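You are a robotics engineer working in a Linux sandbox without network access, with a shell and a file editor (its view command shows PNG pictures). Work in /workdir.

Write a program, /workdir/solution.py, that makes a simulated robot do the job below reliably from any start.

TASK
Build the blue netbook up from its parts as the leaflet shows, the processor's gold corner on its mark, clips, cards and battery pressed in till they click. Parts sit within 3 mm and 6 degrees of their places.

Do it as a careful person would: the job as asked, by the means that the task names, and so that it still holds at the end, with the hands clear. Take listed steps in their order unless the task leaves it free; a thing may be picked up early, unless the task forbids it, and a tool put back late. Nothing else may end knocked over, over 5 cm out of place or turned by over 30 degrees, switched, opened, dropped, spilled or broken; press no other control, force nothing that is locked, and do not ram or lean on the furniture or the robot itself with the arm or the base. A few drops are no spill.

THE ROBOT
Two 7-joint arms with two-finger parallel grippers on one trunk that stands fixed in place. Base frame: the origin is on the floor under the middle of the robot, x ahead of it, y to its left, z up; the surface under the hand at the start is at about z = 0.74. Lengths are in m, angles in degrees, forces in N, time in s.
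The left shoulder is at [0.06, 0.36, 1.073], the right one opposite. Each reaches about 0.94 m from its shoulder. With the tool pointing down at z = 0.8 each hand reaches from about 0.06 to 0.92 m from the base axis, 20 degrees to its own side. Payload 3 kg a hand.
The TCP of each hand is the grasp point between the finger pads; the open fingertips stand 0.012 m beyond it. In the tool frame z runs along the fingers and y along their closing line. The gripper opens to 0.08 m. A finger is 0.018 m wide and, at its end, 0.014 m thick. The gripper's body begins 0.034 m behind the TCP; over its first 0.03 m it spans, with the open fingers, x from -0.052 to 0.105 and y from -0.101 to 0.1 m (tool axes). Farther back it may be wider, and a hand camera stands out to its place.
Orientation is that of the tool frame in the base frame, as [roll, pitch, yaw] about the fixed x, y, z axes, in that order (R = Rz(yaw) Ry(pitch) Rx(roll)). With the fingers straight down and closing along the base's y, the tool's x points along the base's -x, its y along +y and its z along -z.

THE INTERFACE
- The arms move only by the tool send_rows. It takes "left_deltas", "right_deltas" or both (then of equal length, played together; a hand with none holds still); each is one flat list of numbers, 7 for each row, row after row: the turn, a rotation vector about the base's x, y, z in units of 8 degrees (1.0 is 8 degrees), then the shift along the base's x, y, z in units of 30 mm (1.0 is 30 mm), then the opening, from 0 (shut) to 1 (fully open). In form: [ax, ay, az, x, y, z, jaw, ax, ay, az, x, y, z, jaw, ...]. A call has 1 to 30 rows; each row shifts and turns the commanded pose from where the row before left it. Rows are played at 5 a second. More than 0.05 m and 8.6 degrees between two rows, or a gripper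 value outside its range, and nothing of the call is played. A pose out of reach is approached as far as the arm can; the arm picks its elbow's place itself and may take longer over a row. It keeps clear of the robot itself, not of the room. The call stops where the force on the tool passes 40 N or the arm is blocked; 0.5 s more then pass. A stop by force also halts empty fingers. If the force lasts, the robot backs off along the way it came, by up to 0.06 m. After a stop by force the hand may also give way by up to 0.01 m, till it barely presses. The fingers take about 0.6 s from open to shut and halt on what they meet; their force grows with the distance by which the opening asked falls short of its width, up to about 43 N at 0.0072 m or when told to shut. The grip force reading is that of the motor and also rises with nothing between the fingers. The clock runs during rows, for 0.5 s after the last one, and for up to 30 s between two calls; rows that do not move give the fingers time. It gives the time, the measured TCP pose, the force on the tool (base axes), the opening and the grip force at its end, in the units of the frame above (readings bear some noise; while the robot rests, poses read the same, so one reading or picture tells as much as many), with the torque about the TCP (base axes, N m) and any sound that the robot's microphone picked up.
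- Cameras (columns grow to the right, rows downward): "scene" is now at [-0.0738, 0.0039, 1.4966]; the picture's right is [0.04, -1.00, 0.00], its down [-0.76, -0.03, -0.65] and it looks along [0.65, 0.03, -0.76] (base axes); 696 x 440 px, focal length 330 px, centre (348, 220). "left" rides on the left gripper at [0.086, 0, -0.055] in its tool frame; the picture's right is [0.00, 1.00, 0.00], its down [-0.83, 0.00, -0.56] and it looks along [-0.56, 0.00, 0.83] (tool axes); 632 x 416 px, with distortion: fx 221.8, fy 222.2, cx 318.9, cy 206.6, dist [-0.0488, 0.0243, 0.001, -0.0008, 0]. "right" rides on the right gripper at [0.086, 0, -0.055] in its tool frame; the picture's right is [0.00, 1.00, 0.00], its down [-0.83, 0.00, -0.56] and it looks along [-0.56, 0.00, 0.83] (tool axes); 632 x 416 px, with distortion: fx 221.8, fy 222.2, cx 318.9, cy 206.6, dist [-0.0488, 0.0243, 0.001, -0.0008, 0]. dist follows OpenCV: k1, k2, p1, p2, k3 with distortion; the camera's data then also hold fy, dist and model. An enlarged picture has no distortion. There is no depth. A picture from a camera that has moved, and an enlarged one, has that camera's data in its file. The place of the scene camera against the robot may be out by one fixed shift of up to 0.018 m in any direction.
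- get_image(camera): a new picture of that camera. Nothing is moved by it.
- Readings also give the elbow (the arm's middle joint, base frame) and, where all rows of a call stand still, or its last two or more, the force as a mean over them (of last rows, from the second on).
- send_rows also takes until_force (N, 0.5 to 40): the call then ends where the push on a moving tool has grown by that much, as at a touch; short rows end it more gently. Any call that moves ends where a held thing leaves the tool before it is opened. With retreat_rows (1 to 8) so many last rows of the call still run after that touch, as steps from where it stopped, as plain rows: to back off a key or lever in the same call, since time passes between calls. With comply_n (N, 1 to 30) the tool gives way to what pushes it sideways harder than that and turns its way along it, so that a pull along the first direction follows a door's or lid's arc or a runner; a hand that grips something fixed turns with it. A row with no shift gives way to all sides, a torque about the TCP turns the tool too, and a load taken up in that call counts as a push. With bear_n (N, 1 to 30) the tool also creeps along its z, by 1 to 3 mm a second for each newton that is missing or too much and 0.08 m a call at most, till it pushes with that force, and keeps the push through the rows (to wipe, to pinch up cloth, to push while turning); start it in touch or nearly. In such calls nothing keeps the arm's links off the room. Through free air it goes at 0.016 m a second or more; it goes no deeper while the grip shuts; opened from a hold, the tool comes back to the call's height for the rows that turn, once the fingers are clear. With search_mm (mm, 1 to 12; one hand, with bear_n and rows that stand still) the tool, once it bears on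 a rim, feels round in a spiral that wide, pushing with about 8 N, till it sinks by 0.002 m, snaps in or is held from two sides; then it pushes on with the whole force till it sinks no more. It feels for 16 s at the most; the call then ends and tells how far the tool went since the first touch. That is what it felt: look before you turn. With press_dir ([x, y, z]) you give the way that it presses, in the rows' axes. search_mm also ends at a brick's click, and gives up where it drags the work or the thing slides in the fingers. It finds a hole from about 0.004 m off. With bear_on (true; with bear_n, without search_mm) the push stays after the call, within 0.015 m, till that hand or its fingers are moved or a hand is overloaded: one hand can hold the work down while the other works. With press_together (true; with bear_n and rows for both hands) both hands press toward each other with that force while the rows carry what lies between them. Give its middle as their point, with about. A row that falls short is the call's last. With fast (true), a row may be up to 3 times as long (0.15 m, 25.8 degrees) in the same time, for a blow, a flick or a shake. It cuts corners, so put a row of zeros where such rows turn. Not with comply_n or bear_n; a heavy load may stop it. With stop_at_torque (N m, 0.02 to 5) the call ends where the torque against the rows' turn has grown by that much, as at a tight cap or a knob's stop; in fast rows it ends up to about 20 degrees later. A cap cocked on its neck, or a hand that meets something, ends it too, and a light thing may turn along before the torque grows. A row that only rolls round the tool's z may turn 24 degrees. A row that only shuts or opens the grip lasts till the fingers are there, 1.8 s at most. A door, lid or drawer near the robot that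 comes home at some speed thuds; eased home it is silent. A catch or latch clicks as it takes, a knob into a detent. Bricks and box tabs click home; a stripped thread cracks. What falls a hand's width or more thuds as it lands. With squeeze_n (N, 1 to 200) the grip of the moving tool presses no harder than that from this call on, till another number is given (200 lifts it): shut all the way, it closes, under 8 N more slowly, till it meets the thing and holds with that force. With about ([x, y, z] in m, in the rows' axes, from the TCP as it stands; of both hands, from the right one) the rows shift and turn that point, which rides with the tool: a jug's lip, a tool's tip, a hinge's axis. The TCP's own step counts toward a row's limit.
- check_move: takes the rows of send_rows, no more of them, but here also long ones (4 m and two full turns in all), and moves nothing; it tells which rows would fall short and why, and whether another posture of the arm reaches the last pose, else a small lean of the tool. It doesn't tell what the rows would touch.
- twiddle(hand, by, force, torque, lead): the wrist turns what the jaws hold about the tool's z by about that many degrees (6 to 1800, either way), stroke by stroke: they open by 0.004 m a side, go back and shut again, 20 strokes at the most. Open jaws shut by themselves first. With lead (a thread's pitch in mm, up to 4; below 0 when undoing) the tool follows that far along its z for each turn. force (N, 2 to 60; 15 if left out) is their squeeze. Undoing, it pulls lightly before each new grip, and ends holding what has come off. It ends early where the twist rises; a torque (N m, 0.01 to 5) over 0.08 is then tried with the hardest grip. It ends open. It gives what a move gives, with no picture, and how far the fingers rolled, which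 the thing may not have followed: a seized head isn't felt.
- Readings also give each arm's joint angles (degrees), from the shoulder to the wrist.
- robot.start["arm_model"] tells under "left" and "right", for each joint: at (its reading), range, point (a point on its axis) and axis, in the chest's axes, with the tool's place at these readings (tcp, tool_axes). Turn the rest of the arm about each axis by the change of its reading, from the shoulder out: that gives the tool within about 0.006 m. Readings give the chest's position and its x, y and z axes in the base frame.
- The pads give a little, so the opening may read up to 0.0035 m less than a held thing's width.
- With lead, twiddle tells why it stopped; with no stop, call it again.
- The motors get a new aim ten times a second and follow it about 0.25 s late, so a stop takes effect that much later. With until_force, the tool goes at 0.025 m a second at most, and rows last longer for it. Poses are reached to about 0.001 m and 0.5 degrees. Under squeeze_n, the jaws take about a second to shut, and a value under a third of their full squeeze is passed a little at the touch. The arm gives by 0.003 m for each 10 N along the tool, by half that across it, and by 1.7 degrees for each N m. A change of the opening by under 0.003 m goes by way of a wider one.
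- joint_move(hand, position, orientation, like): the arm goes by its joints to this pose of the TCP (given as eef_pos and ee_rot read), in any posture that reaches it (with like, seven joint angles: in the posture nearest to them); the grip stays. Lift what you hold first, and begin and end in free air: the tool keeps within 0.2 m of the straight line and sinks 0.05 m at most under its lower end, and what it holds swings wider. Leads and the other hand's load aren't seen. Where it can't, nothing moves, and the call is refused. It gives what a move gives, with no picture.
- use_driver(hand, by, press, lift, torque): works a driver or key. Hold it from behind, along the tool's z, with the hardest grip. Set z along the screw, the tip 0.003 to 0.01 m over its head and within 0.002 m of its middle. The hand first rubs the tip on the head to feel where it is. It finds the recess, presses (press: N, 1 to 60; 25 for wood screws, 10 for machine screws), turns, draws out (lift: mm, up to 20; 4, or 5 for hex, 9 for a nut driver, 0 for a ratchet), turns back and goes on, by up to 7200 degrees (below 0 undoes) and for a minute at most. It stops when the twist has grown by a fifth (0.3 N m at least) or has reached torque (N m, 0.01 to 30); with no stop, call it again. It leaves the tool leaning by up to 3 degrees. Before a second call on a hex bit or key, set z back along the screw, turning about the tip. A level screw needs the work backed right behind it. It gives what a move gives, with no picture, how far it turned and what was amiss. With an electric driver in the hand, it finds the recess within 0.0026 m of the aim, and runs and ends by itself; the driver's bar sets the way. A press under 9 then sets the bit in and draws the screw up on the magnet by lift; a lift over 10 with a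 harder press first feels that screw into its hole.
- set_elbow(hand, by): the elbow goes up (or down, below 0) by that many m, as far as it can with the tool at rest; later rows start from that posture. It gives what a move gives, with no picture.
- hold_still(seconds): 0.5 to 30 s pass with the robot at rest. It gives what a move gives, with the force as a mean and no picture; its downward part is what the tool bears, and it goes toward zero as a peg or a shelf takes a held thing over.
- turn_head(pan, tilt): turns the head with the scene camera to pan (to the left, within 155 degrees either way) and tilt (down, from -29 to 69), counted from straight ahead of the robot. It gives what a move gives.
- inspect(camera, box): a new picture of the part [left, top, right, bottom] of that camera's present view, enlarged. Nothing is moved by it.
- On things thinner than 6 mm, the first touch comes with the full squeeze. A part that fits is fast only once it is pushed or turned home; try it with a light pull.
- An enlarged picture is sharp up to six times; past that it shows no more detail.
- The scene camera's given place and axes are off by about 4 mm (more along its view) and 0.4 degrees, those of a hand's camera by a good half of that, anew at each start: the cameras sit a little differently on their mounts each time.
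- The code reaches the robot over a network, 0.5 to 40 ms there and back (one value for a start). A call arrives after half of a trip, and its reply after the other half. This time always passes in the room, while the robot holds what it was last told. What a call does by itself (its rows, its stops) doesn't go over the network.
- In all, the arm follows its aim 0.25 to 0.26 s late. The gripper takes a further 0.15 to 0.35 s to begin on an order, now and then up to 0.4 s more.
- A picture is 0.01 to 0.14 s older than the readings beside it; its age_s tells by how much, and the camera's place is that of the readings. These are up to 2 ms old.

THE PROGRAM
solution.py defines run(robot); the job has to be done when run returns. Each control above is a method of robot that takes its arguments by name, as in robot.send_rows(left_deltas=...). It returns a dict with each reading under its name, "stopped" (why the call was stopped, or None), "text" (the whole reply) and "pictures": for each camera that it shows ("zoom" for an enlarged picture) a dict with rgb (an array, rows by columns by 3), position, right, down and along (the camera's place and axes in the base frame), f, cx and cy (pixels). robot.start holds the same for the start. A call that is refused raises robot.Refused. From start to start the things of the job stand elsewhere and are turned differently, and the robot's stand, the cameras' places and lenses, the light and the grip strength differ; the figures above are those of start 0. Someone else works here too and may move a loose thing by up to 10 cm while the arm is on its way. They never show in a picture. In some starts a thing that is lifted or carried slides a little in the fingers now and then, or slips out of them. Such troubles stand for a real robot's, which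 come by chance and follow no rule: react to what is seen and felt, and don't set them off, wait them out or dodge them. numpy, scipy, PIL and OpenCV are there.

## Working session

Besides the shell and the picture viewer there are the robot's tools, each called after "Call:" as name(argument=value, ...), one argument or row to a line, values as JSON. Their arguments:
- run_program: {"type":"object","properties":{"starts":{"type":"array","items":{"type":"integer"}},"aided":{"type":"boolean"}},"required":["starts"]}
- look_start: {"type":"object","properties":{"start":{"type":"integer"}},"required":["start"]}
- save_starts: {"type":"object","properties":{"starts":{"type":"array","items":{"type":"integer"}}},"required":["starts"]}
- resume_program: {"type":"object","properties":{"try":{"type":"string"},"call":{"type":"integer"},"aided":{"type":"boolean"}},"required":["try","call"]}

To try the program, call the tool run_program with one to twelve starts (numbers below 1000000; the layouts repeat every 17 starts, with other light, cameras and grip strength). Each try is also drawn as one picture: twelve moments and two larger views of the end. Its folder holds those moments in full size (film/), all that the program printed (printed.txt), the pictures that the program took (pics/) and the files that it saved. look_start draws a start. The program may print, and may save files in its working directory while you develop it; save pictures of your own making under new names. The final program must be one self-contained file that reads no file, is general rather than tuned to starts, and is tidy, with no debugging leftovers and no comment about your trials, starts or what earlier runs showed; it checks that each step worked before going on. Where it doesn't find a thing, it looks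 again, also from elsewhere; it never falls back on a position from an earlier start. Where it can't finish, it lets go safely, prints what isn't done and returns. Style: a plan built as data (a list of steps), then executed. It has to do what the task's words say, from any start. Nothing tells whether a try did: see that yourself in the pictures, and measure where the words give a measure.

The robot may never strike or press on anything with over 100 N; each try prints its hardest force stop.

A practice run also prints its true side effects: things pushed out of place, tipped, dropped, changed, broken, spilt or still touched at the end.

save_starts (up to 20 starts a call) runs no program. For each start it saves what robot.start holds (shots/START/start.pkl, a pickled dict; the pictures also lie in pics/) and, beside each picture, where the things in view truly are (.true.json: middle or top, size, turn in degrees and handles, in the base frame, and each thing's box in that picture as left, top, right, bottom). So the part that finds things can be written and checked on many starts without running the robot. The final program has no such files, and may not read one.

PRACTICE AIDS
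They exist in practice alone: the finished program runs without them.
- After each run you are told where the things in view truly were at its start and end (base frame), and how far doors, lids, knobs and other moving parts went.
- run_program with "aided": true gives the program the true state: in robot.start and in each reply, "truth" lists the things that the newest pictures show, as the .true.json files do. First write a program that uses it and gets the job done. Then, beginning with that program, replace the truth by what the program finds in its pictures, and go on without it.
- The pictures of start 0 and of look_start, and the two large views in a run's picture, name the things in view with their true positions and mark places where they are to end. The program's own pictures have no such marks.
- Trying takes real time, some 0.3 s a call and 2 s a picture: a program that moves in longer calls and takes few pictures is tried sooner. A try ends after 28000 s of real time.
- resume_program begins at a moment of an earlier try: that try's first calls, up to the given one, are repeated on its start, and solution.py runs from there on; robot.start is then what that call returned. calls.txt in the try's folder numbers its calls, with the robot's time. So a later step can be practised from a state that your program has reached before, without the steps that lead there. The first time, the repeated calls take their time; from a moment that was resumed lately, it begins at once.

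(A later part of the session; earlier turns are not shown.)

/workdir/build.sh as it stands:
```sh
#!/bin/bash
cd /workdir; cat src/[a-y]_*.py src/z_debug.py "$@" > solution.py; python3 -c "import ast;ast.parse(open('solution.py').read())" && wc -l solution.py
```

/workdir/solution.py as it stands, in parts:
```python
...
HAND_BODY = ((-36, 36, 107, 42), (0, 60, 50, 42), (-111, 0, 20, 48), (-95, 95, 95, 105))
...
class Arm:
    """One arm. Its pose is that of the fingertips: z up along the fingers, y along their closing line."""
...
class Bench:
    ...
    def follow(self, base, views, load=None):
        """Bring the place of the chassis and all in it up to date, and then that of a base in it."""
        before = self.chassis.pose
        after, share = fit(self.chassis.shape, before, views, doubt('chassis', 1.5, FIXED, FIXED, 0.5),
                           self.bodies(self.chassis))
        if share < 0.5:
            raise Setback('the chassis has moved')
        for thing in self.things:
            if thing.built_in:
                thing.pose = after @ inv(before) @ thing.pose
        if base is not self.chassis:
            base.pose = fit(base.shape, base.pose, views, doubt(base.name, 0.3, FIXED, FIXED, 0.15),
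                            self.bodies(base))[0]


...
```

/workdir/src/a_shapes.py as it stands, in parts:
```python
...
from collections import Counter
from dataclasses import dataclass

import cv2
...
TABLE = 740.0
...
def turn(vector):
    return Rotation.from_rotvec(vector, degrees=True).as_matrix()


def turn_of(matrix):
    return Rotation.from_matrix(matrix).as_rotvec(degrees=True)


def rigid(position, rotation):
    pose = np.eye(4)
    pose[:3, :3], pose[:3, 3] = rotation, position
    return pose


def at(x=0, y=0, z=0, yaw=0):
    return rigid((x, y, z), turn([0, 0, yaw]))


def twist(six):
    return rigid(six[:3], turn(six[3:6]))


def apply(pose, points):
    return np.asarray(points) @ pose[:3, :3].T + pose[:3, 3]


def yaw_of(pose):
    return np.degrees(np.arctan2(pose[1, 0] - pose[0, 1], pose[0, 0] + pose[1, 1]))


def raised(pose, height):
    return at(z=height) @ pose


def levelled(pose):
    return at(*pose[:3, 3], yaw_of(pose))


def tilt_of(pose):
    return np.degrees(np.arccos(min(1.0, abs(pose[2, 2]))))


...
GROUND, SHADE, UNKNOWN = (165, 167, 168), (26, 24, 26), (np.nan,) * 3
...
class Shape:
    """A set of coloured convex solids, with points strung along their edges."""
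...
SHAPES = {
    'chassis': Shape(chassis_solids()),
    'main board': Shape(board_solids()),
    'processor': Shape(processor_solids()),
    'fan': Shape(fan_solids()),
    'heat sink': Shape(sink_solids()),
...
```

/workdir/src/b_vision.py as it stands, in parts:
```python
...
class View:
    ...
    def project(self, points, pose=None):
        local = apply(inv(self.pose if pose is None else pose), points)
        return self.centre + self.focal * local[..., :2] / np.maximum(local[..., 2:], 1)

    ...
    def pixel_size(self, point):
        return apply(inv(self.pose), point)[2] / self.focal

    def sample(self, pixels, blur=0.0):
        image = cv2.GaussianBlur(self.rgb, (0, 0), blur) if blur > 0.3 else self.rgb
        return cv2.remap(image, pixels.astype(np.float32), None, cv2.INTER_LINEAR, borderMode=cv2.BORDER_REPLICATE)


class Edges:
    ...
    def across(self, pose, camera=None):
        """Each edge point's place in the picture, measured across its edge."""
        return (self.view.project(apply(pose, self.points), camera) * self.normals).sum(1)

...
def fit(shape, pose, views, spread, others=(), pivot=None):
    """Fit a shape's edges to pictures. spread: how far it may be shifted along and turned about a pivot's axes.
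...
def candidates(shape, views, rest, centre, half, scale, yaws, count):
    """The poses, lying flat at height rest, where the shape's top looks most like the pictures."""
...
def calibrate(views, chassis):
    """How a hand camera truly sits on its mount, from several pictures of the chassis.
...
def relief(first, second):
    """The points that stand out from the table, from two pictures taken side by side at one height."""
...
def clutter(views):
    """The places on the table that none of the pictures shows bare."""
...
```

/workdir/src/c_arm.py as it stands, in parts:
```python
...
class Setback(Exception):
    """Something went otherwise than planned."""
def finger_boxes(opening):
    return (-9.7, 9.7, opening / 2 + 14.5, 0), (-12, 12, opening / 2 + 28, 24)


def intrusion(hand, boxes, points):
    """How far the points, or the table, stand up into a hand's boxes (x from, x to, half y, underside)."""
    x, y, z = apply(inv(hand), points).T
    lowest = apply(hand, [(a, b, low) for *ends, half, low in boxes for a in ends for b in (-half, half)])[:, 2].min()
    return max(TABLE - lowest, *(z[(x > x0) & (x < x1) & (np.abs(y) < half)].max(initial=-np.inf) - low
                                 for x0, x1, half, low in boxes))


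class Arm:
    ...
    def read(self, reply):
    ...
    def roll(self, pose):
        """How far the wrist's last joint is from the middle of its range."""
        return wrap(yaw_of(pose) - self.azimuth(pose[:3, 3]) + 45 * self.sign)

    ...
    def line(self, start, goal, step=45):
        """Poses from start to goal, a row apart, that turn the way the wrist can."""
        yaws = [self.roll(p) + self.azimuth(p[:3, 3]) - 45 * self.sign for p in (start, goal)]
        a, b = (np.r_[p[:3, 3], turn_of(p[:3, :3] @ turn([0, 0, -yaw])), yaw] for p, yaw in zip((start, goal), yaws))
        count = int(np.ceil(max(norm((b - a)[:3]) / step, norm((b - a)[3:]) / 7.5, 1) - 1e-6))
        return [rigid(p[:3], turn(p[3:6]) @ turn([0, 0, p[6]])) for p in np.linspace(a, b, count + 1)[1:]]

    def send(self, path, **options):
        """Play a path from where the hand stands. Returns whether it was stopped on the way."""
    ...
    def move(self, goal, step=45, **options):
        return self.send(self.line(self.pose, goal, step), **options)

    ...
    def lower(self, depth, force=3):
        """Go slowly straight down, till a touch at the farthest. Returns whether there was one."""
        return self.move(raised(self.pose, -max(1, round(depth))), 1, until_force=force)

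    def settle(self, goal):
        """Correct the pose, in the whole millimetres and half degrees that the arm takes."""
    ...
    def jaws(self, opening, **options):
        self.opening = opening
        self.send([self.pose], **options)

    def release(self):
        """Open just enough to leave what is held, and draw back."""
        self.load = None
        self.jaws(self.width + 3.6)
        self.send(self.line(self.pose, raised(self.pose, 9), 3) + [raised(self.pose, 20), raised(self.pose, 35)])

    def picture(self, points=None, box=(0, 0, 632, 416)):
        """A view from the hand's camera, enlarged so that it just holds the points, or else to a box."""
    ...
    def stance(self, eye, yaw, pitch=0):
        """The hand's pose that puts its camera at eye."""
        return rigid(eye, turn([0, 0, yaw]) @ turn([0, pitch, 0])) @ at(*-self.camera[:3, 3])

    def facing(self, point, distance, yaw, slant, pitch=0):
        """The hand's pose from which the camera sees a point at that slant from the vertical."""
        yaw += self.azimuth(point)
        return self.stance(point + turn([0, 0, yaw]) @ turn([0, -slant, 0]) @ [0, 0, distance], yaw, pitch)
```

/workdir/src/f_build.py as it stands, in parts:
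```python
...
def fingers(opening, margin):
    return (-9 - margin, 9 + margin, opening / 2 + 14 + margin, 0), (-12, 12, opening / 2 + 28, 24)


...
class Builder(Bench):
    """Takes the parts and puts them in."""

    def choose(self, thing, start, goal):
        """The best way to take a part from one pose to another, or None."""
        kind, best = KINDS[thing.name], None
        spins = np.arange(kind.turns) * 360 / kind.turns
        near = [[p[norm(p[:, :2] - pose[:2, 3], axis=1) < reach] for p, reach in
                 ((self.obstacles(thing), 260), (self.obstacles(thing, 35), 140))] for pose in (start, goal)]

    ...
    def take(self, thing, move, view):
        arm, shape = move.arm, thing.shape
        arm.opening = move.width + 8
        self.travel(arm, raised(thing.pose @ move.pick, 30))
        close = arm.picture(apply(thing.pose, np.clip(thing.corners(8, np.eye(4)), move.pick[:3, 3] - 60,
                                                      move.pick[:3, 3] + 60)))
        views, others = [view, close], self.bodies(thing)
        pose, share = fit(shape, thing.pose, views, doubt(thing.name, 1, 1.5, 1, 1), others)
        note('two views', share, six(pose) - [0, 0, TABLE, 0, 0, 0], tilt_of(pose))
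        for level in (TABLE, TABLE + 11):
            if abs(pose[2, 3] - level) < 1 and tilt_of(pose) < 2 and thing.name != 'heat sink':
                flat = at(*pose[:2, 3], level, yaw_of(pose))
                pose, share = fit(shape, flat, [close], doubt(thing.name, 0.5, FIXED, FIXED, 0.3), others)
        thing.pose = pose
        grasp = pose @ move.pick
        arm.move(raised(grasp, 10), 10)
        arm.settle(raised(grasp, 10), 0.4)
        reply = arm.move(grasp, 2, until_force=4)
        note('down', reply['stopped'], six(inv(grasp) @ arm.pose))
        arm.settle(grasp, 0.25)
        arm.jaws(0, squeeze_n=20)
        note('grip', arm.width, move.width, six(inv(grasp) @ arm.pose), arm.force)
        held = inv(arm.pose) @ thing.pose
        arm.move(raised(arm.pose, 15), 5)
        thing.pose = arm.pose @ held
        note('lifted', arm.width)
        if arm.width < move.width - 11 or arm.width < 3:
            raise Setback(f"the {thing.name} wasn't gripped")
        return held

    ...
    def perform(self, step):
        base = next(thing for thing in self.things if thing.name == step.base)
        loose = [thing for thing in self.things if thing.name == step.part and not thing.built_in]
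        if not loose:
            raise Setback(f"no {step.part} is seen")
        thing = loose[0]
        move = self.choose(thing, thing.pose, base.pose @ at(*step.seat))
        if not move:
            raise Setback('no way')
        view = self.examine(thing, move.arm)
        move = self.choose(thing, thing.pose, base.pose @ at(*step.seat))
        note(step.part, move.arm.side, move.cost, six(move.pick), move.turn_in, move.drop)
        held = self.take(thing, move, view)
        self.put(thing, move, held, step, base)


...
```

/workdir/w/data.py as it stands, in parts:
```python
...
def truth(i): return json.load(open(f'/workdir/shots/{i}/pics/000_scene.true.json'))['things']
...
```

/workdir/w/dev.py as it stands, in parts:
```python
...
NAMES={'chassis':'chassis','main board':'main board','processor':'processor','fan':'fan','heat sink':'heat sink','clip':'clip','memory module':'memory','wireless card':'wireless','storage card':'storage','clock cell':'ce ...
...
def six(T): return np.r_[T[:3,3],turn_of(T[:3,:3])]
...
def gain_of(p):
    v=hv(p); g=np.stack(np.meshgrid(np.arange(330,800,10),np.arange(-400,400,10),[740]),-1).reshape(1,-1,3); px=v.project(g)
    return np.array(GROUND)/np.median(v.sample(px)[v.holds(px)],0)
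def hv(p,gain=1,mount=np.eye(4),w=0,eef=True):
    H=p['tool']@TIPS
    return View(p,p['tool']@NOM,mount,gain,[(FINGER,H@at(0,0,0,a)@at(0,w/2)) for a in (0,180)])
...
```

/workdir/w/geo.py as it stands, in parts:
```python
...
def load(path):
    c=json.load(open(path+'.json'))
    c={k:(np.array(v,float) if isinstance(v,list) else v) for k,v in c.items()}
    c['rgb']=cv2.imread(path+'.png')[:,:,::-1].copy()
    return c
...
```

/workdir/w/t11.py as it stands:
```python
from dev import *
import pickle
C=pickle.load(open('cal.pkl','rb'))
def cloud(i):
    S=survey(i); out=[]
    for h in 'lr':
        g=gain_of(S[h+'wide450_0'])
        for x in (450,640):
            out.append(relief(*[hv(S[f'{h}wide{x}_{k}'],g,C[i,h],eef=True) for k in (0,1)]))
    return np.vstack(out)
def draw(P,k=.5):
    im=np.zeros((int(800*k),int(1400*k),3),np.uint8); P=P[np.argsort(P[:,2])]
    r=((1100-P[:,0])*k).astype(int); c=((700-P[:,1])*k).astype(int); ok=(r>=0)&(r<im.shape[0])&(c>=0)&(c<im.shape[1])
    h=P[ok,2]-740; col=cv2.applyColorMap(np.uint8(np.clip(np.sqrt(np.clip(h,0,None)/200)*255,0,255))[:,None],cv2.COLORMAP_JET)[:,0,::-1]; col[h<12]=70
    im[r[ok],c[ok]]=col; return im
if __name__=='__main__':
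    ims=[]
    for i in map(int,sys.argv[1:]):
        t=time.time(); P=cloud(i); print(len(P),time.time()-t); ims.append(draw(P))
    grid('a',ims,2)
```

```bash
cd /workdir; cat > src/d_plan.py <<'E'


# ---------------------------------------------------------------- the job

@dataclass(frozen=True)
class Kind:
    """What is known of a sort of part.

    grips: where the fingertips go (x, y, z), the yaw of their closing line from the part's y, and the width there.
    top: where to press on it. rest: how high it is laid out.
    twins: in how many turns it looks much the same. turns: in how many it fits.
    """
    grips: tuple = ()
    top: tuple = ()
    rest: float = 0
    twins: int = 2
    turns: int = 1


ROUND = 24
KINDS = {
    'chassis': Kind(),
    'main board': Kind(((0, 0, 7.4, 90, 55.6), (0, 0, -1, 0, 56)), (0, 0, 5.4), rest=11),
    'processor': Kind(((0, 0, 1.2, 0, 30), (0, 0, 1.2, 90, 30)), (0, 0, 3.4), rest=11, twins=4),
    'fan': Kind(((0, 2, 4, 90, 52), (0, -4.2, 5, 90, 52), (0, 0, 4, 0, 50)), (0, 0, 10), twins=8),
    'heat sink': Kind(((0, 68, 1.8, 90, 9), (0, 50, 1.8, 90, 9), (0, 32, 1.8, 90, 9)), (0, 6, 5), rest=6, twins=1),
    'clip': Kind(((0, 0, 1, 0, 12),), (0, 0, 5.6), twins=1, turns=ROUND),
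    'memory module': Kind(((0, 0, 0.3, 0, 30), (0, 0, 0.3, 90, 68)), (0, 0, 3.6), rest=11),
    'wireless card': Kind(((0, 0, 0.3, 0, 22), (0, 0, 0.3, 90, 30)), (0, 0, 3.6), rest=11),
    'storage card': Kind(((0, 0, 0.3, 0, 22), (0, 0, 0.3, 90, 42)), (0, 0, 3.6), rest=11),
    'clock cell': Kind(((0, 0, 0.8, 0, 20),), (0, 0, 3.6), rest=11, twins=1, turns=ROUND),
    'USB board': Kind(((-3.5, 0, 3.7, 90, 15.2), (-2, 0, 0.3, 0, 26)), (-2, 0, 6.9), rest=11),
    'speaker': Kind(((0, 0, 4.5, 0, 22), (0, 0, 5, 90, 30)), (0, 0, 10), twins=1, turns=2),
    'battery': Kind(((0, 0, 5, 0, 42), (-25, 0, 5, 0, 42)), (0, 0, 10.4)),
}


@dataclass(frozen=True)
class Step:
    """One part to put in. seat: its place in its base. rim: how far over that its pins or guides begin."""
    part: str
    base: str
    seat: tuple
    rim: float
    click: bool = False


PLAN = [
    Step('main board', 'chassis', (0, -10, 11.6), 6.4),
    Step('processor', 'main board', (0, 0, 3.6), 1.8),
    Step('fan', 'chassis', (-40, 46.9, 10), 7.8),
    Step('fan', 'chassis', (40, 46.9, 10), 7.8),
    Step('heat sink', 'main board', (0, 0, 7.1), 6.1),
    Step('clip', 'main board', (-26, 0, 8.7), 4.5, click=True),
    Step('clip', 'main board', (26, 0, 8.7), 4.5, click=True),
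    Step('memory module', 'main board', (-70, 6, 4), 2.6, click=True),
    Step('memory module', 'main board', (70, 6, 4), 2.6, click=True),
    Step('wireless card', 'chassis', (101, 35, 20), 2.6, click=True),
    Step('storage card', 'chassis', (101, 66, 20), 2.6, click=True),
    Step('clock cell', 'chassis', (-102, 34, 18), 2.2),
    Step('USB board', 'chassis', (-103, 64, 17), 6.2),
    Step('speaker', 'chassis', (-105, -66, 10), 7.8),
    Step('speaker', 'chassis', (105, -66, 10), 7.8),
    Step('battery', 'chassis', (0, -64, 10), 4.5, click=True),
]
E
cat > src/e_bench.py <<'E'


# ---------------------------------------------------------------- the bench

FIXED = 0.02
STANDPOINTS = ((0, 0), (40, 110), (-30, -120), (-70, 30))


@dataclass(eq=False)
class Thing:
    """A part or the chassis. failed: how often each grip on it has come to nothing."""
    name: str
    pose: np.ndarray
    built_in: bool = False
    failed: Counter = field(default_factory=Counter)

    @property
    def shape(self):
        return SHAPES[self.name]

    @property
    def middle(self):
        return apply(self.pose, self.shape.middle)

    def corners(self, margin=0):
        low, high = self.shape.low - [margin, margin, 0], self.shape.high + [margin, margin, 0]
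        return apply(self.pose, list(product(*zip(low, high))))

    def near(self, point, margin):
        """The corners of as much of it as lies near a point."""
        local, centre = apply(inv(self.pose), self.corners(margin)), apply(inv(self.pose), point)
        return apply(self.pose, np.clip(local, centre - 75, centre + 75))

    def covers(self, points, margin=0):
        local = apply(inv(self.pose), points)[..., :2]
        return ((local > self.shape.low[:2] - margin) & (local < self.shape.high[:2] + margin)).all(-1)


def doubt(name, shift, rise, tilt, yaw):
    """The spread of a part's pose; a round part's yaw is of no account."""
    return np.array([shift, shift, rise, tilt, tilt, FIXED if KINDS[name].turns == ROUND else yaw])


def recognise(name, shape, pose, views, spread, others=()):
    """Fit a part in each of the turns in which it looks much the same, and keep the best."""
    about, twins = at(*shape.middle), KINDS[name].twins
    fits = [fit(shape, pose @ about @ at(yaw=360 * k / twins) @ inv(about), views, spread, others)
            for k in range(twins)]
    return max(fits, key=lambda found: found[1])


def detect(name, shape, views, centre, half, count, astray=False):
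    """The likeliest places of a sort of part, as (merit, thing), the best first. Astray, it may lie on anything."""
    kind, scale = KINDS[name], float(np.clip(shape.radius / 18, 1.5, 5))
    yaws = [0] if kind.turns == ROUND else np.arange(0, 360 / kind.turns, 12 if shape.radius < 50 else 5)
    spread = doubt(name, scale + 1, 1, FIXED, 5 if shape.radius < 50 else 2.5)
    if name in ('main board', 'heat sink'):
        spread[2:5] = 4, 4, 2
    if astray:
        spread = doubt(name, scale + 2, 7, min(12, 500 / shape.radius), spread[5])
    found = []
    for rest in (0, 11, 22) if astray else (kind.rest,):
        for pose, score in candidates(shape, views, TABLE + rest, centre, half, scale, yaws, count):
            middle = apply(pose, shape.middle)
            showing = [view for view in views if view.holds(view.project(middle))]
            showing.sort(key=lambda view: view.pixel_size(middle) + 0.003 * norm(view.project(middle) - [316, 207]))
            if showing:
                pose, share = recognise(name, shape, pose, showing[:2], spread)
                if share > 0.4:
                    found.append((score + share, Thing(name, pose)))
    return sorted(found, key=lambda item: -item[0])


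class Bench:
    """What lies on the table, and how to get about over it and look at it."""

    def __init__(self, robot):
        self.arms = [Arm(robot, 'left'), Arm(robot, 'right')]
        self.active, self.chassis, self.things, self.mistaken = self.arms[0], None, [], []
        self.cloud, self.marks, self.standpoints = np.zeros((0, 3)), np.zeros((0, 3)), cycle(STANDPOINTS)

    def bodies(self, but=None):
        return [(thing.shape, thing.pose) for thing in self.things if thing is not but]

    def obstacles(self, but=None, over=0):
        points = [apply(pose, shape.points) for shape, pose in self.bodies(but)]
        return np.vstack([self.cloud[self.cloud[:, 2] > TABLE + over], *points])

    def park(self, arm):
        home = at(330, 500 * arm.sign, 990)
        if norm(arm.pose[:3, 3] - home[:3, 3]) > 30:
            self.cross(arm, home)

    def travel(self, arm, goal):
        self.park(self.arms[arm is self.arms[0]])
        self.active = arm
        self.cross(arm, goal)

    def cross(self, arm, goal):
        """Go up, across and down to a pose, by the lowest way that is clear."""
        boxes, level = [*HAND_BODY, (-15, 15, max(arm.opening, arm.width) / 2 + 25, -15)], TABLE + 45
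        if arm.load:
            low, high = (f(apply(inv(arm.pose), arm.load.corners(8)), 0) for f in (np.min, np.max))
            boxes.append((low[0], high[0], max(-low[1], high[1]), low[2] - 10))
            level += max(0, arm.pose[2, 3] - arm.load.corners()[:, 2].min())
        points, best = self.obstacles(arm.load)[::3], (np.inf, None, None)
        for lift in range(0, 200, 25):
            ends = [raised(pose, max(0, level + lift - pose[2, 3])) for pose in (arm.pose, goal)]
            for stops in (ends, [ends[0], at(-100) @ ends[0], at(-100) @ ends[1], ends[1]]):
                path = [pose for a, b in zip(stops, stops[1:]) for pose in arm.line(a, b, 30 if arm.load else 45)]
                if stops is ends or all(np.isfinite(arm.strain(pose)) for pose in stops[1:-1]):
                    worst = max(0, *(intrusion(pose, boxes, points) for pose in path))
                    if worst + lift / 20 < best[0]:
                        best = worst + lift / 20, ends[0], path
            if best[0] <= (lift + 25) / 20:
                break
        _, above, path = best
        legs = [arm.line(arm.pose, above, 25)] if above[2, 3] > arm.pose[2, 3] + 2 else []
        legs += [path] + ([arm.line(path[-1], goal, 20)] if path[-1][2, 3] > goal[2, 3] + 2 else [])
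        for leg in legs:
            if arm.send(leg):
                raise Setback('the hand was stopped on its way')

    def arm_for(self, thing):
        """The arm to look at a thing with."""
        busy = self.active.load or thing.middle[1] * self.active.sign > -100
        return self.active if busy else self.arms[self.active is self.arms[0]]

    def standpoints_round(self, arm, point, distance, slant):
        """Two poses from which the camera sees a point from either side."""
        points, poses = self.obstacles(arm.load), []
        here = arm.roll(arm.pose) - 45 * arm.sign
        for centre in (np.clip(here, -60, 60), 0, 60, -60, 120, -120):
            for yaw, lean, pitch in ((55, slant, 0), (35, 35, 0), (35, 35, -20), (22, 45, -30)):
                poses = [arm.facing(point, distance, centre + side * yaw, lean, pitch) for side in (-1, 1)]
                if all(np.isfinite(arm.strain(p)) and intrusion(p, HAND_BODY, points) < -10 for p in poses):
                    return sorted(poses, key=lambda pose: abs(arm.roll(pose) - arm.roll(arm.pose)))
        raise Setback('there is no good view of the part')

    def overlook(self, arm, shift):
        """Pictures of one side of the table: pairs of whole ones, and enlarged ones."""
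        pairs, details = [], []
        arm.opening = 0
        for x, pitch in ((450, 14), (640, 3)):
            self.travel(arm, arm.stance((x + shift[0], (230 + shift[1]) * arm.sign, 1100), 0, pitch))
            first = arm.picture()
            details += [arm.picture(box=(left, 40, left + 320, 250)) for left in (20, 296)]
            arm.move(at(35, -35 * arm.sign) @ arm.pose)
            pairs.append((first, arm.picture()))
        return pairs, details

    def tune(self, arm, pairs, details):
        """Take the table's colour for the camera's white balance, and the chassis for how it is mounted."""
        grid = np.stack(np.meshgrid(np.arange(330, 800, 10), np.arange(-400, 400, 10), [TABLE]), -1)[:, :, 0]
        pixels = pairs[0][0].project(grid)
        balance = GROUND / np.median(pairs[0][0].sample(pixels)[pairs[0][0].holds(pixels)], 0)
        arm.gain, views = arm.gain * balance, [*details, *pairs[0], *pairs[1]]
        for view in views:
            view.rgb *= balance
        found = detect('chassis', SHAPES['chassis'], details, (600, 0), (260, 300), 4)
        if not found:
            raise Setback("the chassis isn't seen")
        chassis, shots = found[0][1], [pair[0] for pair in pairs]
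        for yaw, distance, slant, pitch in ((60, 240, 22, 0), (-30, 260, 25, 20), (-120, 240, 22, 0), (0, 150, 38, 0)):
            self.travel(arm, arm.facing(chassis.middle, distance, yaw * arm.sign, slant, pitch))
            shots.append(arm.picture(chassis.corners(5)))
        arm.mount, chassis.pose, miss = calibrate(shots, raised(chassis.pose, TABLE - chassis.pose[2, 3]))
        note('tuned', arm.side, miss, six(arm.mount), six(chassis.pose))
        if miss > 1:
            raise Setback("the camera couldn't be set against the chassis")
        for view in views:
            view.pose = view.given @ arm.mount
        return Thing('chassis', chassis.pose, built_in=True)

    def survey(self):
        """Find all the loose parts, and what else stands on the table; each time from other standpoints."""
        if self.chassis:
            self.find_chassis()
        pairs, views, shift, chassis = [], [], next(self.standpoints), self.chassis
        for arm in self.arms:
            wide, details = self.overlook(arm, shift)
            chassis = self.chassis or self.tune(arm, wide, details)
            pairs, views = pairs + wide, views + details
        self.chassis, self.things = chassis, [thing for thing in self.things if thing.built_in] or [chassis]
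        wanted = Counter(step.part for step in PLAN) - Counter(thing.name for thing in self.things)
        found = [(merit - 0.4 * self.among(thing, self.mistaken), thing) for name in wanted
                 for merit, thing in detect(name, SHAPES[name], views, (640, 0), (330, 540), wanted[name] + 3)]
        for merit, thing in sorted(found, key=lambda item: -item[0]):
            if wanted[thing.name] and not self.among(thing, self.things):
                wanted[thing.name] -= 1
                self.things.append(thing)
                note('  seen', thing.name, merit, six(thing.pose).round())
        cloud = np.vstack([relief(*pair) for pair in pairs])
        cloud = cloud[cloud[:, 2] > TABLE + 18]
        for thing in self.things:
            cloud = cloud[~thing.covers(cloud, 10) | (cloud[:, 2] > TABLE + 60)]
        cells, counts = np.unique(np.rint(cloud / 5), axis=0, return_counts=True)
        self.cloud, self.marks = cells[counts > 2] * 5, clutter([view for pair in pairs for view in pair])

    @staticmethod
    def among(thing, others):
        """Whether a find is one of those things over again."""
        return any(norm((thing.middle - other.middle)[:2]) < (12 if other.name == thing.name else 8)
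                   and (other.name == thing.name or not other.built_in) for other in others)

    def seek(self, thing, shape):
        """Look round the place where a thing was. Returns its pose, or None."""
        arm, views, centre = self.arm_for(thing), [], thing.middle
        for pose in self.standpoints_round(arm, centre, 270 + shape.radius / 2, 16):
            self.travel(arm, pose)
            views.append(arm.picture(centre + np.array(list(product((-1, 1), (-1, 1), [0]))) * (110 + shape.radius)))
        others = [other for other in self.things if other is not thing]
        for merit, found in detect(thing.name, shape, views, centre[:2], (135, 135), 3, thing is not self.chassis):
            note('  seek', thing.name, merit, six(found.pose).round())
            if not self.among(found, others):
                return found.pose
        return None

    def shift_chassis(self, pose):
        shift = pose @ inv(self.chassis.pose)
        for thing in self.things:
            if thing.built_in:
                thing.pose = shift @ thing.pose

    def find_chassis(self):
        """Find the chassis anew, with what is in it by now."""
        inside = [(inv(self.chassis.pose) @ thing.pose, thing.shape) for thing in self.things if thing.built_in]
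        pose = self.seek(self.chassis, Shape([(apply(place, top), apply(place, bottom), colour)
                                              for place, shape in inside for top, bottom, colour in shape.solids]))
        if pose is None:
            raise Setback("the chassis isn't seen")
        self.shift_chassis(at(*pose[:2, 3], TABLE, yaw_of(pose)))

    def follow(self, base, views):
        """Bring the place of the chassis up to date, and then that of a base in it. Returns whether it is seen."""
        before = base.pose
        pose, share = fit(self.chassis.shape, self.chassis.pose, views, doubt('chassis', 2.5, FIXED, FIXED, 0.8),
                          self.bodies(self.chassis))
        if share > 0.45:
            self.shift_chassis(pose)
            if base is not self.chassis:
                base.pose = fit(base.shape, base.pose, views, doubt(base.name, 0.3, FIXED, FIXED, 0.15),
                                self.bodies(base))[0]
        note('  follow', share, six(inv(before) @ base.pose)[[0, 1, 5]])
        return share > 0.45

    def examine(self, thing, base):
        """Measure a part from two sides, and look round if it isn't where it was. Returns the views."""
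        for _ in range(3):
            arm, views, wide = self.arm_for(thing), [], []
            inside = self.chassis.covers(thing.middle)
            for pose in self.standpoints_round(arm, thing.middle, 150 + 0.7 * thing.shape.radius, 26):
                self.travel(arm, pose)
                views.append(arm.picture(thing.corners(15)))
                wide += [arm.picture(self.chassis.corners())] if inside else []
            if inside and not self.follow(base, views + wide):
                before = self.chassis.pose
                self.find_chassis()
                thing.pose = self.chassis.pose @ inv(before) @ thing.pose
                continue
            spread = doubt(thing.name, 2.5, 2, min(5, 200 / thing.shape.radius), min(4, 200 / thing.shape.radius))
            pose, share = recognise(thing.name, thing.shape, thing.pose, views, spread, self.bodies(thing))
            note(' examine', thing.name, arm.side, share, six(pose) - [0, 0, TABLE, 0, 0, 0], tilt_of(pose))
            if share > 0.55:
                thing.pose = pose
                return views
            pose = self.seek(thing, thing.shape)
            if pose is None:
                break
            thing.pose = pose
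        self.things.remove(thing)
        self.mistaken.append(thing)
        raise Setback(f"the {thing.name} isn't where it was")
E
cat > src/f_ways.py <<'E'


# ---------------------------------------------------------------- choosing a way

@dataclass
class Hold:
    """How an arm takes hold of a part.

    hand: the hand's pose on the part. lift: how much higher than that the fingers have to stay.
    """
    cost: float
    arm: Arm
    grip: tuple
    hand: np.ndarray
    lift: float


@dataclass
class Move:
    """A part's way to a goal: the holds at its beginning and at its end."""
    pick: Hold
    place: Hold

    @property
    def cost(self):
        return self.pick.cost + self.place.cost


def leaning(pitch):
    """A hand that leans about its closing line, with its lowest edge where its tips would be."""
    if not pitch:
        return np.eye(4)
    return rigid((0, 0, 0.9), turn([0, pitch, 0])) @ at(0.9 / np.sin(np.radians(pitch)) - 9 * np.sign(pitch))


def best_move(picks, places):
    return min((Move(picks[key], places[key]) for key in picks if key in places), key=attrgetter('cost'), default=None)


class Planner(Bench):
    """Finds the holds and ways that the arms can manage among the things on the table."""

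    def judge(self, thing, pose):
        """A function that tells, for a hand near that pose, its strain and how far its fingers are in the way."""
        wide, close = (points[norm(points[:, :2] - pose[:2, 3], axis=1) < reach] for points, reach in
                       ((self.obstacles(thing), 230), (self.obstacles(thing, 35), 130)))
        wide = np.unique(np.ceil(wide / [6, 6, 3]) - [0.5, 0.5, 0], axis=0) * [6, 6, 3]

        def rate(arm, hand, opening):
            strain = arm.strain(hand)
            if not np.isfinite(strain) or intrusion(hand, HAND_BODY, wide) > 0:
                return np.inf, np.inf
            return strain + (tilt_of(hand) / 16) ** 2, max(0, intrusion(hand, finger_boxes(opening), close))

        return rate

    def holds(self, thing, pose, grips, turns, gap, leeway):
        """The holds that can be reached on a part at a pose; of those that differ by a turn of the part, the best."""
        rate, holds = self.judge(thing, pose), {}
        spins = [at(yaw=360 * k / turns) for k in range(turns)]
        for (rank, grip), pitch, flip in product(enumerate(grips), (0, 8, -8, 15, -15, 22, -22, 30, -30, 37, -37),
                                                 (0, 180) if turns == 1 else (0,)):
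            hand = at(*grip[:3], grip[3] + flip) @ leaning(pitch)
            for arm, spin in product(self.arms, spins):
                strain, lift = rate(arm, pose @ spin @ hand, grip[4] + gap)
                cost, key = strain + lift + (rank + abs(pitch) / 20) / 2, (arm, rank, pitch, flip)
                if lift <= leeway(grip) and (key not in holds or cost < holds[key].cost):
                    holds[key] = Hold(cost, arm, grip, spin @ hand, lift)
        return holds

    def picks(self, thing, pose):
        kind = KINDS[thing.name]
        holds = self.holds(thing, pose, kind.grips, kind.turns, 8, lambda grip: max(0.3, kind.top[2] - grip[2] - 2.5))
        for hold in holds.values():
            hold.cost += 2 * thing.failed[hold.grip] + 2 * thing.failed[hold.grip, hold.arm]
        return holds

    def places(self, thing, pose):
        kind = KINDS[thing.name]
        return self.holds(thing, pose, kind.grips, kind.turns, 2.6, lambda grip: 7.5)

    def touch(self, thing, goal):
        """The best way to keep the shut fingertips on a part from where it is to a goal."""
        grips = [(*KINDS[thing.name].top, 0, 0)]
        rate = self.judge(thing, goal)
        holds = list(self.holds(thing, thing.pose, grips, ROUND, 0, lambda grip: 1).values())
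        for hold in holds:
            hold.cost += sum(rate(hold.arm, goal @ hold.hand, 0)) + 0.5 * (hold.arm is not self.active)
        return min((hold for hold in holds if np.isfinite(hold.cost)), key=attrgetter('cost'), default=None)

    def spots(self, thing, near):
        """Poses at which a part could lie on bare table, the nearest to a point first."""
        others = [other for other in self.things if other is not thing]
        points = np.vstack([self.marks, self.obstacles(thing)[::3]])
        shape, taken = thing.shape, []
        for x, y in sorted(product(range(370, 760, 20), range(-400, 401, 20)), key=lambda p: norm(p - near[:2])):
            if any(norm(np.subtract(p, (x, y))) < 50 for p in taken) or any(o.covers((x, y, 0), 20) for o in others):
                continue
            for yaw in [0] if KINDS[thing.name].turns == ROUND else range(0, 360, 30):
                pose = at(x, y, TABLE - shape.low[2], yaw) @ at(*-shape.middle[:2])
                if not Thing(thing.name, pose).covers(points, 24).any():
                    taken.append((x, y))
                    yield pose

    def relay(self, thing, picks, places):
        """A move to a spot on the table from where the part can go on, as (cost of both, move, spot)."""
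        best = np.inf, None, None
        for count, spot in enumerate(islice(self.spots(thing, (thing.middle + self.chassis.middle) / 2), 100)):
            first = best_move(picks, self.places(thing, spot))
            second = first and best_move(self.picks(thing, spot), places)
            if second and first.cost + second.cost < best[0]:
                best = first.cost + second.cost, first, spot
            if best[1] and count > 20:
                break
        return best

    def drag(self, thing):
        """Where to slide a part so that it can be gripped there, as (touch, goal)."""
        points = self.obstacles(thing, 35)
        points = np.vstack([self.marks[:0 if thing.pose[2, 3] > TABLE + 5 else None],
                            points[points[:, 2] > thing.corners()[:, 2].min() + 1]])
        points, options = points[~thing.covers(points, 14)], []
        for heading in range(0, 360, 30):
            way = [at(*turn([0, 0, heading])[:, 0] * distance) @ thing.pose for distance in range(20, 180, 20)]
            way = list(takewhile(lambda pose: not Thing(thing.name, pose).covers(points, 3).any(), way))
            for count, (nearly, goal) in enumerate(zip(way, way[1:])):
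                if self.picks(thing, nearly):
                    cost = min((hold.cost for hold in self.picks(thing, goal).values()), default=np.inf)
                    options.append((cost + count / 2, goal))
                    if cost < 1:
                        break
        for _, goal in sorted(options, key=lambda option: option[0]):
            hold = self.touch(thing, goal)
            if hold:
                return hold, goal
        raise Setback(f"the {thing.name} can't be got at")
E
cat > w/t14.py <<'E'
# offline: planner on the surveyed layouts
from t11 import *
import dev
def note(*a): pass
dev.note=note
class FakeRobot: pass
def bench(i):
    r=FakeRobot(); r.start=pickle.load(open(f'/workdir/shots/{i}/start.pkl','rb')); b=Planner(r)
    try: b.things,b.cloud,b.marks=pickle.load(open(f'/tmp/c{i}.pkl','rb')); b.things=[Thing(*t) for t in b.things]; b.chassis=b.things[0]; return b
    except FileNotFoundError: pass
    S=survey(i); b.tune=lambda *a: Thing('chassis',C[i],True)
    def overlook(arm,shift=0):
        h=arm.side[0]; g=gain_of(S[h+'wide450_0']); f=lambda k:hv(S[h+k],g,C[i,h])
        return [(f(f'wide{x}_0'),f(f'wide{x}_1')) for x in (450,640)],[f(k) for k in ('half450_0','half450_1','half640_0','half640_1')]
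    b.overlook=overlook; b.survey(); pickle.dump(([(t.name,t.pose,t.built_in) for t in b.things],b.cloud,b.marks),open(f'/tmp/c{i}.pkl','wb')); return b
def show(m): return '%s%.0f'%(m.pick.arm.side[0],m.cost)+('p%.0f'%tilt_of(m.pick.hand) if tilt_of(m.pick.hand)>1 else '')+('d%.0f'%m.place.lift if m.place.lift>1.5 else '')
if __name__=='__main__':
  for i in map(int,sys.argv[1:]):
    b=bench(i); line=[]; T=truth(i); t0=time.time()
    for step in PLAN:
        base=next(t for t in b.things if t.name==step.base); loose=[t for t in b.things if t.name==step.part and not t.built_in]
        if not loose: line.append(step.part[:4]+' MISSING'); continue
        t=loose[0]; goal=base.pose@at(*step.seat)
        ok=[x for x in T if NAMES[t.name] in x['name'] and norm(np.array(x['centre'][:2])*1000-t.middle[:2])<10]
        tag=step.part[:3]+('' if ok or t.name=='battery' else '?')+' '
        try: b.standpoints_round(b.arm_for(t),t.middle,150+.7*t.shape.radius,26)
        except Setback: tag+='NOVIEW '
        try:
          for _ in range(3):
            picks,places=b.picks(t,t.pose),b.places(t,goal); m=best_move(picks,places)
            if not places: tag+='NOPLACE'; break
            if not picks:
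                h,g=b.drag(t); tag+='drag%s p%.0f '%((g-t.pose)[:2,3].round(),tilt_of(h.hand)); t.pose=g; continue
            if not m or m.cost>min(p.cost for p in places.values())+6:
                c,f,spot=b.relay(t,picks,places)
                if f and (not m or c+2<m.cost): tag+='relay %s%s '%(show(f),spot[:2,3].round()); t.pose=spot; continue
            tag+=show(m) if m else 'NONE'; break
        except Setback as s: tag+='NODRAG%s'%t.middle[:2].round()
        if len(tag)>7: line.append(tag)
        t.pose,t.built_in=goal,True
    print(i,'|'.join(line),'%.0fs'%(time.time()-t0),flush=True)
E
python3 - <<'E'
s=open('/workdir/src/a_shapes.py').read()
s=s.replace("from dataclasses import dataclass\n","from dataclasses import dataclass, field\nfrom itertools import cycle, islice, product, takewhile\nfrom operator import attrgetter\n")
open('/workdir/src/a_shapes.py','w').write(s)
E
rm src/f_build.py; cd w; export OMP_NUM_THREADS=1; (python3 t14.py 0 1 2 3 4 5 6 7 8 > /tmp/o1 2>&1 &  python3 t14.py 9 10 11 12 13 14 15 16 > /tmp/o2 2>&1; wait); cat /tmp/o1 /tmp/o2
```

```text
Still running in the background as job /tmp/bash_jobs.1000/8a65a4c3ede3 (pid 3568).
```

```bash
cd /workdir; cat > src/g_build.py <<'E'


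# ---------------------------------------------------------------- building

TRIES = 12
FEELERS = ((0, 0.25), (0, 2), (1.3, 0.25), (-1.3, 0.25), (0, 0.25))


def nearest_seat(thing, seat):
    """The seat, in that turn of it which the part fits and is closest to."""
    yaw, turns = yaw_of(inv(seat) @ thing.pose), KINDS[thing.name].turns
    return seat @ at(yaw=yaw if turns == ROUND else round(yaw * turns / 360) * 360 / turns)


class Builder(Planner):
    """Takes the parts and puts them in."""

    def take(self, thing, hold, views):
        """Grip a part and lift it."""
        arm, width, others = hold.arm, hold.grip[4], self.bodies(thing)
        arm.opening = width + 8
        self.travel(arm, raised(thing.pose @ hold.hand, 30))
        close = arm.picture(thing.near(arm.pose[:3, 3], 8))
        thing.pose = fit(thing.shape, thing.pose, [*views, close], doubt(thing.name, 1, 1, 1, 1), others)[0]
        note(' three', six(thing.pose) - [0, 0, TABLE, 0, 0, 0])
        for level in (TABLE, TABLE + 11):
            if np.abs(thing.corners()[::2, 2] - level).max() < 1.8:
                thing.pose = at(*thing.pose[:2, 3], level, yaw_of(thing.pose))
        before = thing.pose
        thing.pose, share = fit(thing.shape, thing.pose, [close], doubt(thing.name, 0.8, FIXED, FIXED, 0.5), others)
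        note(' close', share, six(inv(before) @ thing.pose)[[0, 1, 5]], thing.pose[2, 3] - TABLE)
        if share < 0.45:
            raise Setback(f'the {thing.name} has moved')
        grasp = thing.pose @ hold.hand
        arm.move(raised(grasp, hold.lift + 9), 10)
        arm.settle(raised(grasp, hold.lift + 9))
        touched = arm.move(raised(arm.pose, np.rint(grasp[2, 3] + hold.lift - arm.pose[2, 3])), 1.5, until_force=3)
        if arm.pose[2, 3] < grasp[2, 3] + hold.lift + 3.5:
            arm.jaws(0, squeeze_n=20)
        note(' grip', touched, arm.width - width, six(inv(grasp) @ arm.pose), arm.force)
        if not -3.5 < arm.width - width < 1.5:
            thing.failed.update([hold.grip, (hold.grip, arm)])
            arm.release(max(arm.width + 4, width + 8))
            raise Setback(f"the {thing.name} wasn't gripped")
        miss = inv(arm.pose) @ grasp
        arm.held = twist([miss[0, 3], 0, miss[2, 3], 0, turn_of(miss[:3, :3])[1], 0]) @ inv(hold.hand)
        arm.load, arm.girth = thing, arm.width
        arm.lift(15)

    def aim(self, arm, base, gripped, slide):
        """Measure where the base is, and how the part sits in the fingers. slide: how far it may have slid across."""
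        thing = arm.load
        views = [arm.picture(self.chassis.corners()), arm.picture(thing.near(arm.pose[:3, 3], 10))]
        pose = arm.pose @ gripped
        for spread in ((slide, 0.3, 2, 0.4, 4, 0.6), (slide / 2, 0.2, 0.7, 0.3, 1.5, 0.4)):
            spread = np.multiply(spread, doubt(thing.name, 1, 1, 1, 1))
            pose, share = fit(thing.shape, pose, views, spread, self.bodies(thing), levelled(arm.pose))
        note('  in hand', share, six(inv(levelled(arm.pose)) @ pose @ inv(gripped) @ inv(arm.pose) @ levelled(arm.pose)))
        if share > 0.4:
            thing.pose, arm.held = pose, inv(arm.pose) @ pose
        return self.follow(base, views)

    def put(self, move, step, base):
        """Lower the held part into its seat, feeling about if it lands on the rim, and let go."""
        arm, thing, gripped = move.pick.arm, move.pick.arm.load, move.pick.arm.held
        place, drop = at(*step.seat) @ move.place.hand @ inv(move.pick.hand), max(0, move.place.lift - move.pick.lift)
        hover = max(step.rim, drop) + 4

        def goal(height):
            return raised(base.pose @ place @ inv(arm.held), height)

        self.travel(arm, goal(25))
        if not self.aim(arm, base, gripped, 0.25):
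            self.find_chassis()
            if not np.isfinite(self.judge(thing, goal(0))(arm, goal(drop), 0)[0]):
                raise Setback('the seat is out of reach now')
            self.travel(arm, goal(25))
            self.aim(arm, base, gripped, 0.25)
        for offset, slide in FEELERS:
            arm.move(goal(hover), 5)
            if not self.aim(arm, base, gripped, slide):
                raise Setback('the chassis has moved')
            arm.settle(goal(hover) @ at(offset))
            height = hover
            for force in (3, 5, 5):
                arm.lower(height - drop + 2.5, force)
                before, height = height, arm.pose[2, 3] - goal(0)[2, 3]
                note('  lower', drop, six(inv(goal(0)) @ arm.pose), arm.force, arm.clicks)
                if height < drop + 1 or height > before - 0.5:
                    break
            if height < max(step.rim - 1.5, drop + 1.3):
                arm.release()
                thing.pose = base.pose @ place
                return
        thing.failed[move.pick.grip] += 1
        arm.release()

    def set_down(self, arm, spot):
        self.travel(arm, raised(spot @ inv(arm.held), 14))
        arm.lower(18)
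        arm.release()

    def push(self, thing, hold, goal, press):
        """Put the shut fingertips on a part, slide it to a goal, and press it down there if asked.

        Returns how high its top stands over where it would be at the goal.
        """
        arm, clicks = hold.arm, hold.arm.clicks
        arm.opening = 0
        self.travel(arm, raised(thing.pose @ hold.hand, 7))
        arm.settle(raised(thing.pose @ hold.hand, 7))
        arm.lower(12)
        note(' touch', six(inv(goal @ hold.hand) @ arm.pose), arm.force, arm.clicks)
        shift = at(*goal[:2, 3], 0, yaw_of(goal)) @ inv(at(*thing.pose[:2, 3], 0, yaw_of(thing.pose)))
        if arm.clicks == clicks and norm(apply(shift, thing.middle) - thing.middle) > 1.2:
            arm.move(shift @ arm.pose, 1 if press else 5, bear_n=4, press_dir=[0, 0, -1])
            thing.pose = shift @ thing.pose
            note(' slid', six(inv(goal @ hold.hand) @ arm.pose), arm.force, arm.clicks)
        for _ in range(press):
            if arm.clicks == clicks:
                arm.lower(3, 5)
                note(' press', six(inv(goal @ hold.hand) @ arm.pose), arm.force, arm.clicks)
        height = (arm.pose - goal @ hold.hand)[2, 3] + max(0, arm.force[2]) * 0.3
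        arm.lift(30, 10)
        return height

    def carry(self, thing, step, base, views):
        """Bring a part to its seat, or else to where that can be done from."""
        picks, places = self.picks(thing, thing.pose), self.places(thing, base.pose @ at(*step.seat))
        if not places:
            raise Setback(f"the seat of the {thing.name} can't be reached")
        move, first = best_move(picks, places), None
        if picks and (not move or move.cost > min(hold.cost for hold in places.values()) + 6):
            cost, first, spot = self.relay(thing, picks, places)
        if first and (not move or cost + 2 < move.cost):
            note(' relay', first.pick.arm.side, first.cost, first.pick.grip, tilt_of(first.pick.hand), six(spot))
            self.take(thing, first.pick, views)
            self.set_down(first.pick.arm, spot @ first.place.hand @ inv(first.pick.hand))
            thing.failed.clear()
        elif move:
            note(' move', move.pick.arm.side, move.cost, move.pick.grip, tilt_of(move.pick.hand), move.pick.lift, move.place.lift)
            self.take(thing, move.pick, views)
            self.put(move, step, base)
        else:
            hold, goal = self.drag(thing)
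            note(' drag', hold.arm.side, tilt_of(hold.hand), (goal - thing.pose)[:3, 3])
            self.push(thing, hold, goal, 0)

    def unload(self):
        """Lay what the hand still holds on bare table."""
        arm, thing = self.active, self.active.load
        if thing:
            turns = KINDS[thing.name].turns
            for spot, k in product(islice(self.spots(thing, thing.middle), 60), range(turns)):
                spot = spot @ at(yaw=360 * k / turns)
                if sum(self.judge(thing, spot)(arm, spot @ inv(arm.held), arm.width + 4)) < 7:
                    return self.set_down(arm, spot)
            arm.lower(arm.pose[2, 3] - TABLE)
            arm.release()

    def advance(self, step, pushes):
        """Look at the step's part and do what it needs next. Returns the part, and whether it is in."""
        self.unload()
        if not any(thing.name == step.part and not thing.built_in for thing in self.things):
            self.survey()
        base = next(thing for thing in self.things if thing.name == step.base)
        loose = [thing for thing in self.things if thing.name == step.part and not thing.built_in]
        if not loose:
            raise Setback(f'no {step.part} is seen')
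        thing = min(loose, key=lambda thing: norm(thing.pose[:3, 3] - apply(base.pose, step.seat)))
        views, clicks = self.examine(thing, base), sum(arm.clicks for arm in self.arms)
        seat = nearest_seat(thing, base.pose @ at(*step.seat))
        miss = inv(seat @ at(*KINDS[step.part].top)) @ thing.pose @ at(*KINDS[step.part].top)
        aside, over, askew = norm(miss[:2, 3]), miss[2, 3], norm(turn_of(miss[:3, :3]))
        done = aside < 1.5 and over < 1 and askew < 3 and not step.click
        if aside < 20:
            note(' seat', step.part, six(miss), done)
        if not done:
            hold = aside < 6 and askew < 15 and pushes[thing] < 2 and self.touch(thing, seat)
            if hold:
                pushes[thing] += 1
                height = self.push(thing, hold, seat, 2 if step.click else 1)
                done = aside < 2 and askew < 5 and height < 1.3
            else:
                pushes[thing] = 0
                self.carry(thing, step, base, views)
            if step.click:
                done = sum(arm.clicks for arm in self.arms) > clicks
        if done:
            thing.pose, thing.built_in = nearest_seat(thing, base.pose @ at(*step.seat)), True
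        return done

    def perform(self, step):
        """Go on with a step till it is done. Returns whether it is."""
        pushes = Counter()
        note('STEP', step.part, step.seat)
        for _ in range(TRIES):
            try:
                if self.advance(step, pushes):
                    return True
            except (Setback, self.active.robot.Refused) as setback:
                print(f'{step.part}: {setback}')
                note('SETBACK', setback)
        return False

    def withdraw(self):
        """Let go, and take the hands away."""
        for action in (self.unload, *(partial(self.park, arm) for arm in self.arms)):
            try:
                action()
            except (Setback, self.active.robot.Refused) as setback:
                print(f'While withdrawing: {setback}')


def run(robot):
    builder = Builder(robot)
    undone = list(dropwhile(builder.perform, PLAN))
    builder.withdraw()
    print('Not put in: ' + ', '.join(step.part for step in undone) if undone else 'All the parts are in.')
E
python3 - <<'E'
s=open('/workdir/src/a_shapes.py').read()
s=s.replace("from itertools import cycle, islice, product, takewhile\n","from functools import partial\nfrom itertools import cycle, dropwhile, islice, product, takewhile\n")
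open('/workdir/src/a_shapes.py','w').write(s)
s=open('/workdir/src/c_arm.py').read()
s=s.replace('''    def release(self):''','''    def release(self, opening=None):''').replace("self.jaws(self.width + 3.6)","self.jaws(opening or self.width + 3.6)")
open('/workdir/src/c_arm.py','w').write(s)
E
cat /tmp/o1 /tmp/o2
```

```text
0 sto l6d6|USB relay r6p22[630. -60.] l3d2|spe r2p8|bat drag[-20.  35.] p0 l1p8 10s
1 cli r3p8|mem r3p15|wir r3p15|sto l6d6|USB r3d2|spe r3p8|bat l1p8 4s
2 fan NODRAG[904. 335.]|cli r1p8|sto r6d6|clo r3p8|USB relay r0[ 490. -100.] l2d2|spe r2p8|spe r2p8|bat l1p8 9s
3 cli r3p8|mem r1p8|sto r6d6|USB relay r2[ 510. -160.] l3d2|bat l2p8 10s
4 cli r3p8|sto l6d6|clo l3p8|USB relay r4p15[470. -60.] l3d2|spe r2p8|bat l1p8 9s
5 mai l1p8|sto r6d6|USB relay r1[ 570. -100.] l2d2|spe r2p8|bat l1p8 9s
6 sto l6d6|USB relay r1[ 690. -160.] r2d2|bat drag[-30.  52.] p0 l1p8 7s
9 sto l6d6|USB r3d2|bat l2p8 5s
10 mai r7p22|sto r6d6|USB r3d2|bat NODRAG[866. 146.] 9s
11 cli r1p8|wir l2p8|sto l6d6|clo l3p8|USB relay r2[470. -80.] l3d2|spe r7p15d2|bat l4p15 11s
12 mai r2p8|sto l6d6|USB r3d2|spe r4p15|bat l1p8 4s
13 mai r4p15|mem r3p15|wir r2p8|sto r6d6|USB relay r2[ 530. -200.] l3d2|spe r2p8|bat l1p8 9s
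14 cli NODRAG[ 536. -436.]|sto r7d6|USB r3d2|bat l3p8 8s
15 mai l1p8|cli r1p8|sto r6d6|USB r5p22|spe r4p8d2|bat l1p8 3s
```

```bash
cd /workdir/w; cat /tmp/o1 | tail -2; tail -1 /tmp/o2; ps aux | grep t14 | head; cd ..; ./build.sh
```

```text
5 mai l1p8|sto r6d6|USB relay r1[ 570. -100.] l2d2|spe r2p8|bat l1p8 9s
6 sto l6d6|USB relay r1[ 690. -160.] r2d2|bat drag[-30.  52.] p0 l1p8 7s
15 mai l1p8|cli r1p8|sto r6d6|USB r5p22|spe r4p8d2|bat l1p8 3s
agent     3620  0.0  0.0   4320  2596 ?        S    21:18   0:00 grep t14
1370 solution.py
```

```bash
cd /workdir/w; pkill -INT -f t14.py; sleep 2; tail -22 /tmp/o1 | cut -c1-160; tail -22 /tmp/o2 | cut -c1-160; ls /tmp/c*.pkl
```

```text
0 sto l6d6|USB relay r6p22[630. -60.] l3d2|spe r2p8|bat drag[-20.  35.] p0 l1p8 10s
1 cli r3p8|mem r3p15|wir r3p15|sto l6d6|USB r3d2|spe r3p8|bat l1p8 4s
2 fan NODRAG[904. 335.]|cli r1p8|sto r6d6|clo r3p8|USB relay r0[ 490. -100.] l2d2|spe r2p8|spe r2p8|bat l1p8 9s
3 cli r3p8|mem r1p8|sto r6d6|USB relay r2[ 510. -160.] l3d2|bat l2p8 10s
4 cli r3p8|sto l6d6|clo l3p8|USB relay r4p15[470. -60.] l3d2|spe r2p8|bat l1p8 9s
5 mai l1p8|sto r6d6|USB relay r1[ 570. -100.] l2d2|spe r2p8|bat l1p8 9s
6 sto l6d6|USB relay r1[ 690. -160.] r2d2|bat drag[-30.  52.] p0 l1p8 7s
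9 sto l6d6|USB r3d2|bat l2p8 5s
10 mai r7p22|sto r6d6|USB r3d2|bat NODRAG[866. 146.] 9s
11 cli r1p8|wir l2p8|sto l6d6|clo l3p8|USB relay r2[470. -80.] l3d2|spe r7p15d2|bat l4p15 11s
12 mai r2p8|sto l6d6|USB r3d2|spe r4p15|bat l1p8 4s
13 mai r4p15|mem r3p15|wir r2p8|sto r6d6|USB relay r2[ 530. -200.] l3d2|spe r2p8|bat l1p8 9s
14 cli NODRAG[ 536. -436.]|sto r7d6|USB r3d2|bat l3p8 8s
15 mai l1p8|cli r1p8|sto r6d6|USB r5p22|spe r4p8d2|bat l1p8 3s
16 cli r1p8|sto l6d6|USB  MISSING|spe r4p8d2|bat l2p8 4s
/tmp/c0.pkl
/tmp/c1.pkl
/tmp/c10.pkl
/tmp/c11.pkl
/tmp/c12.pkl
/tmp/c13.pkl
/tmp/c14.pkl
/tmp/c15.pkl
/tmp/c16.pkl
/tmp/c2.pkl
/tmp/c3.pkl
/tmp/c4.pkl
/tmp/c5.pkl
/tmp/c6.pkl
/tmp/c9.pkl
```

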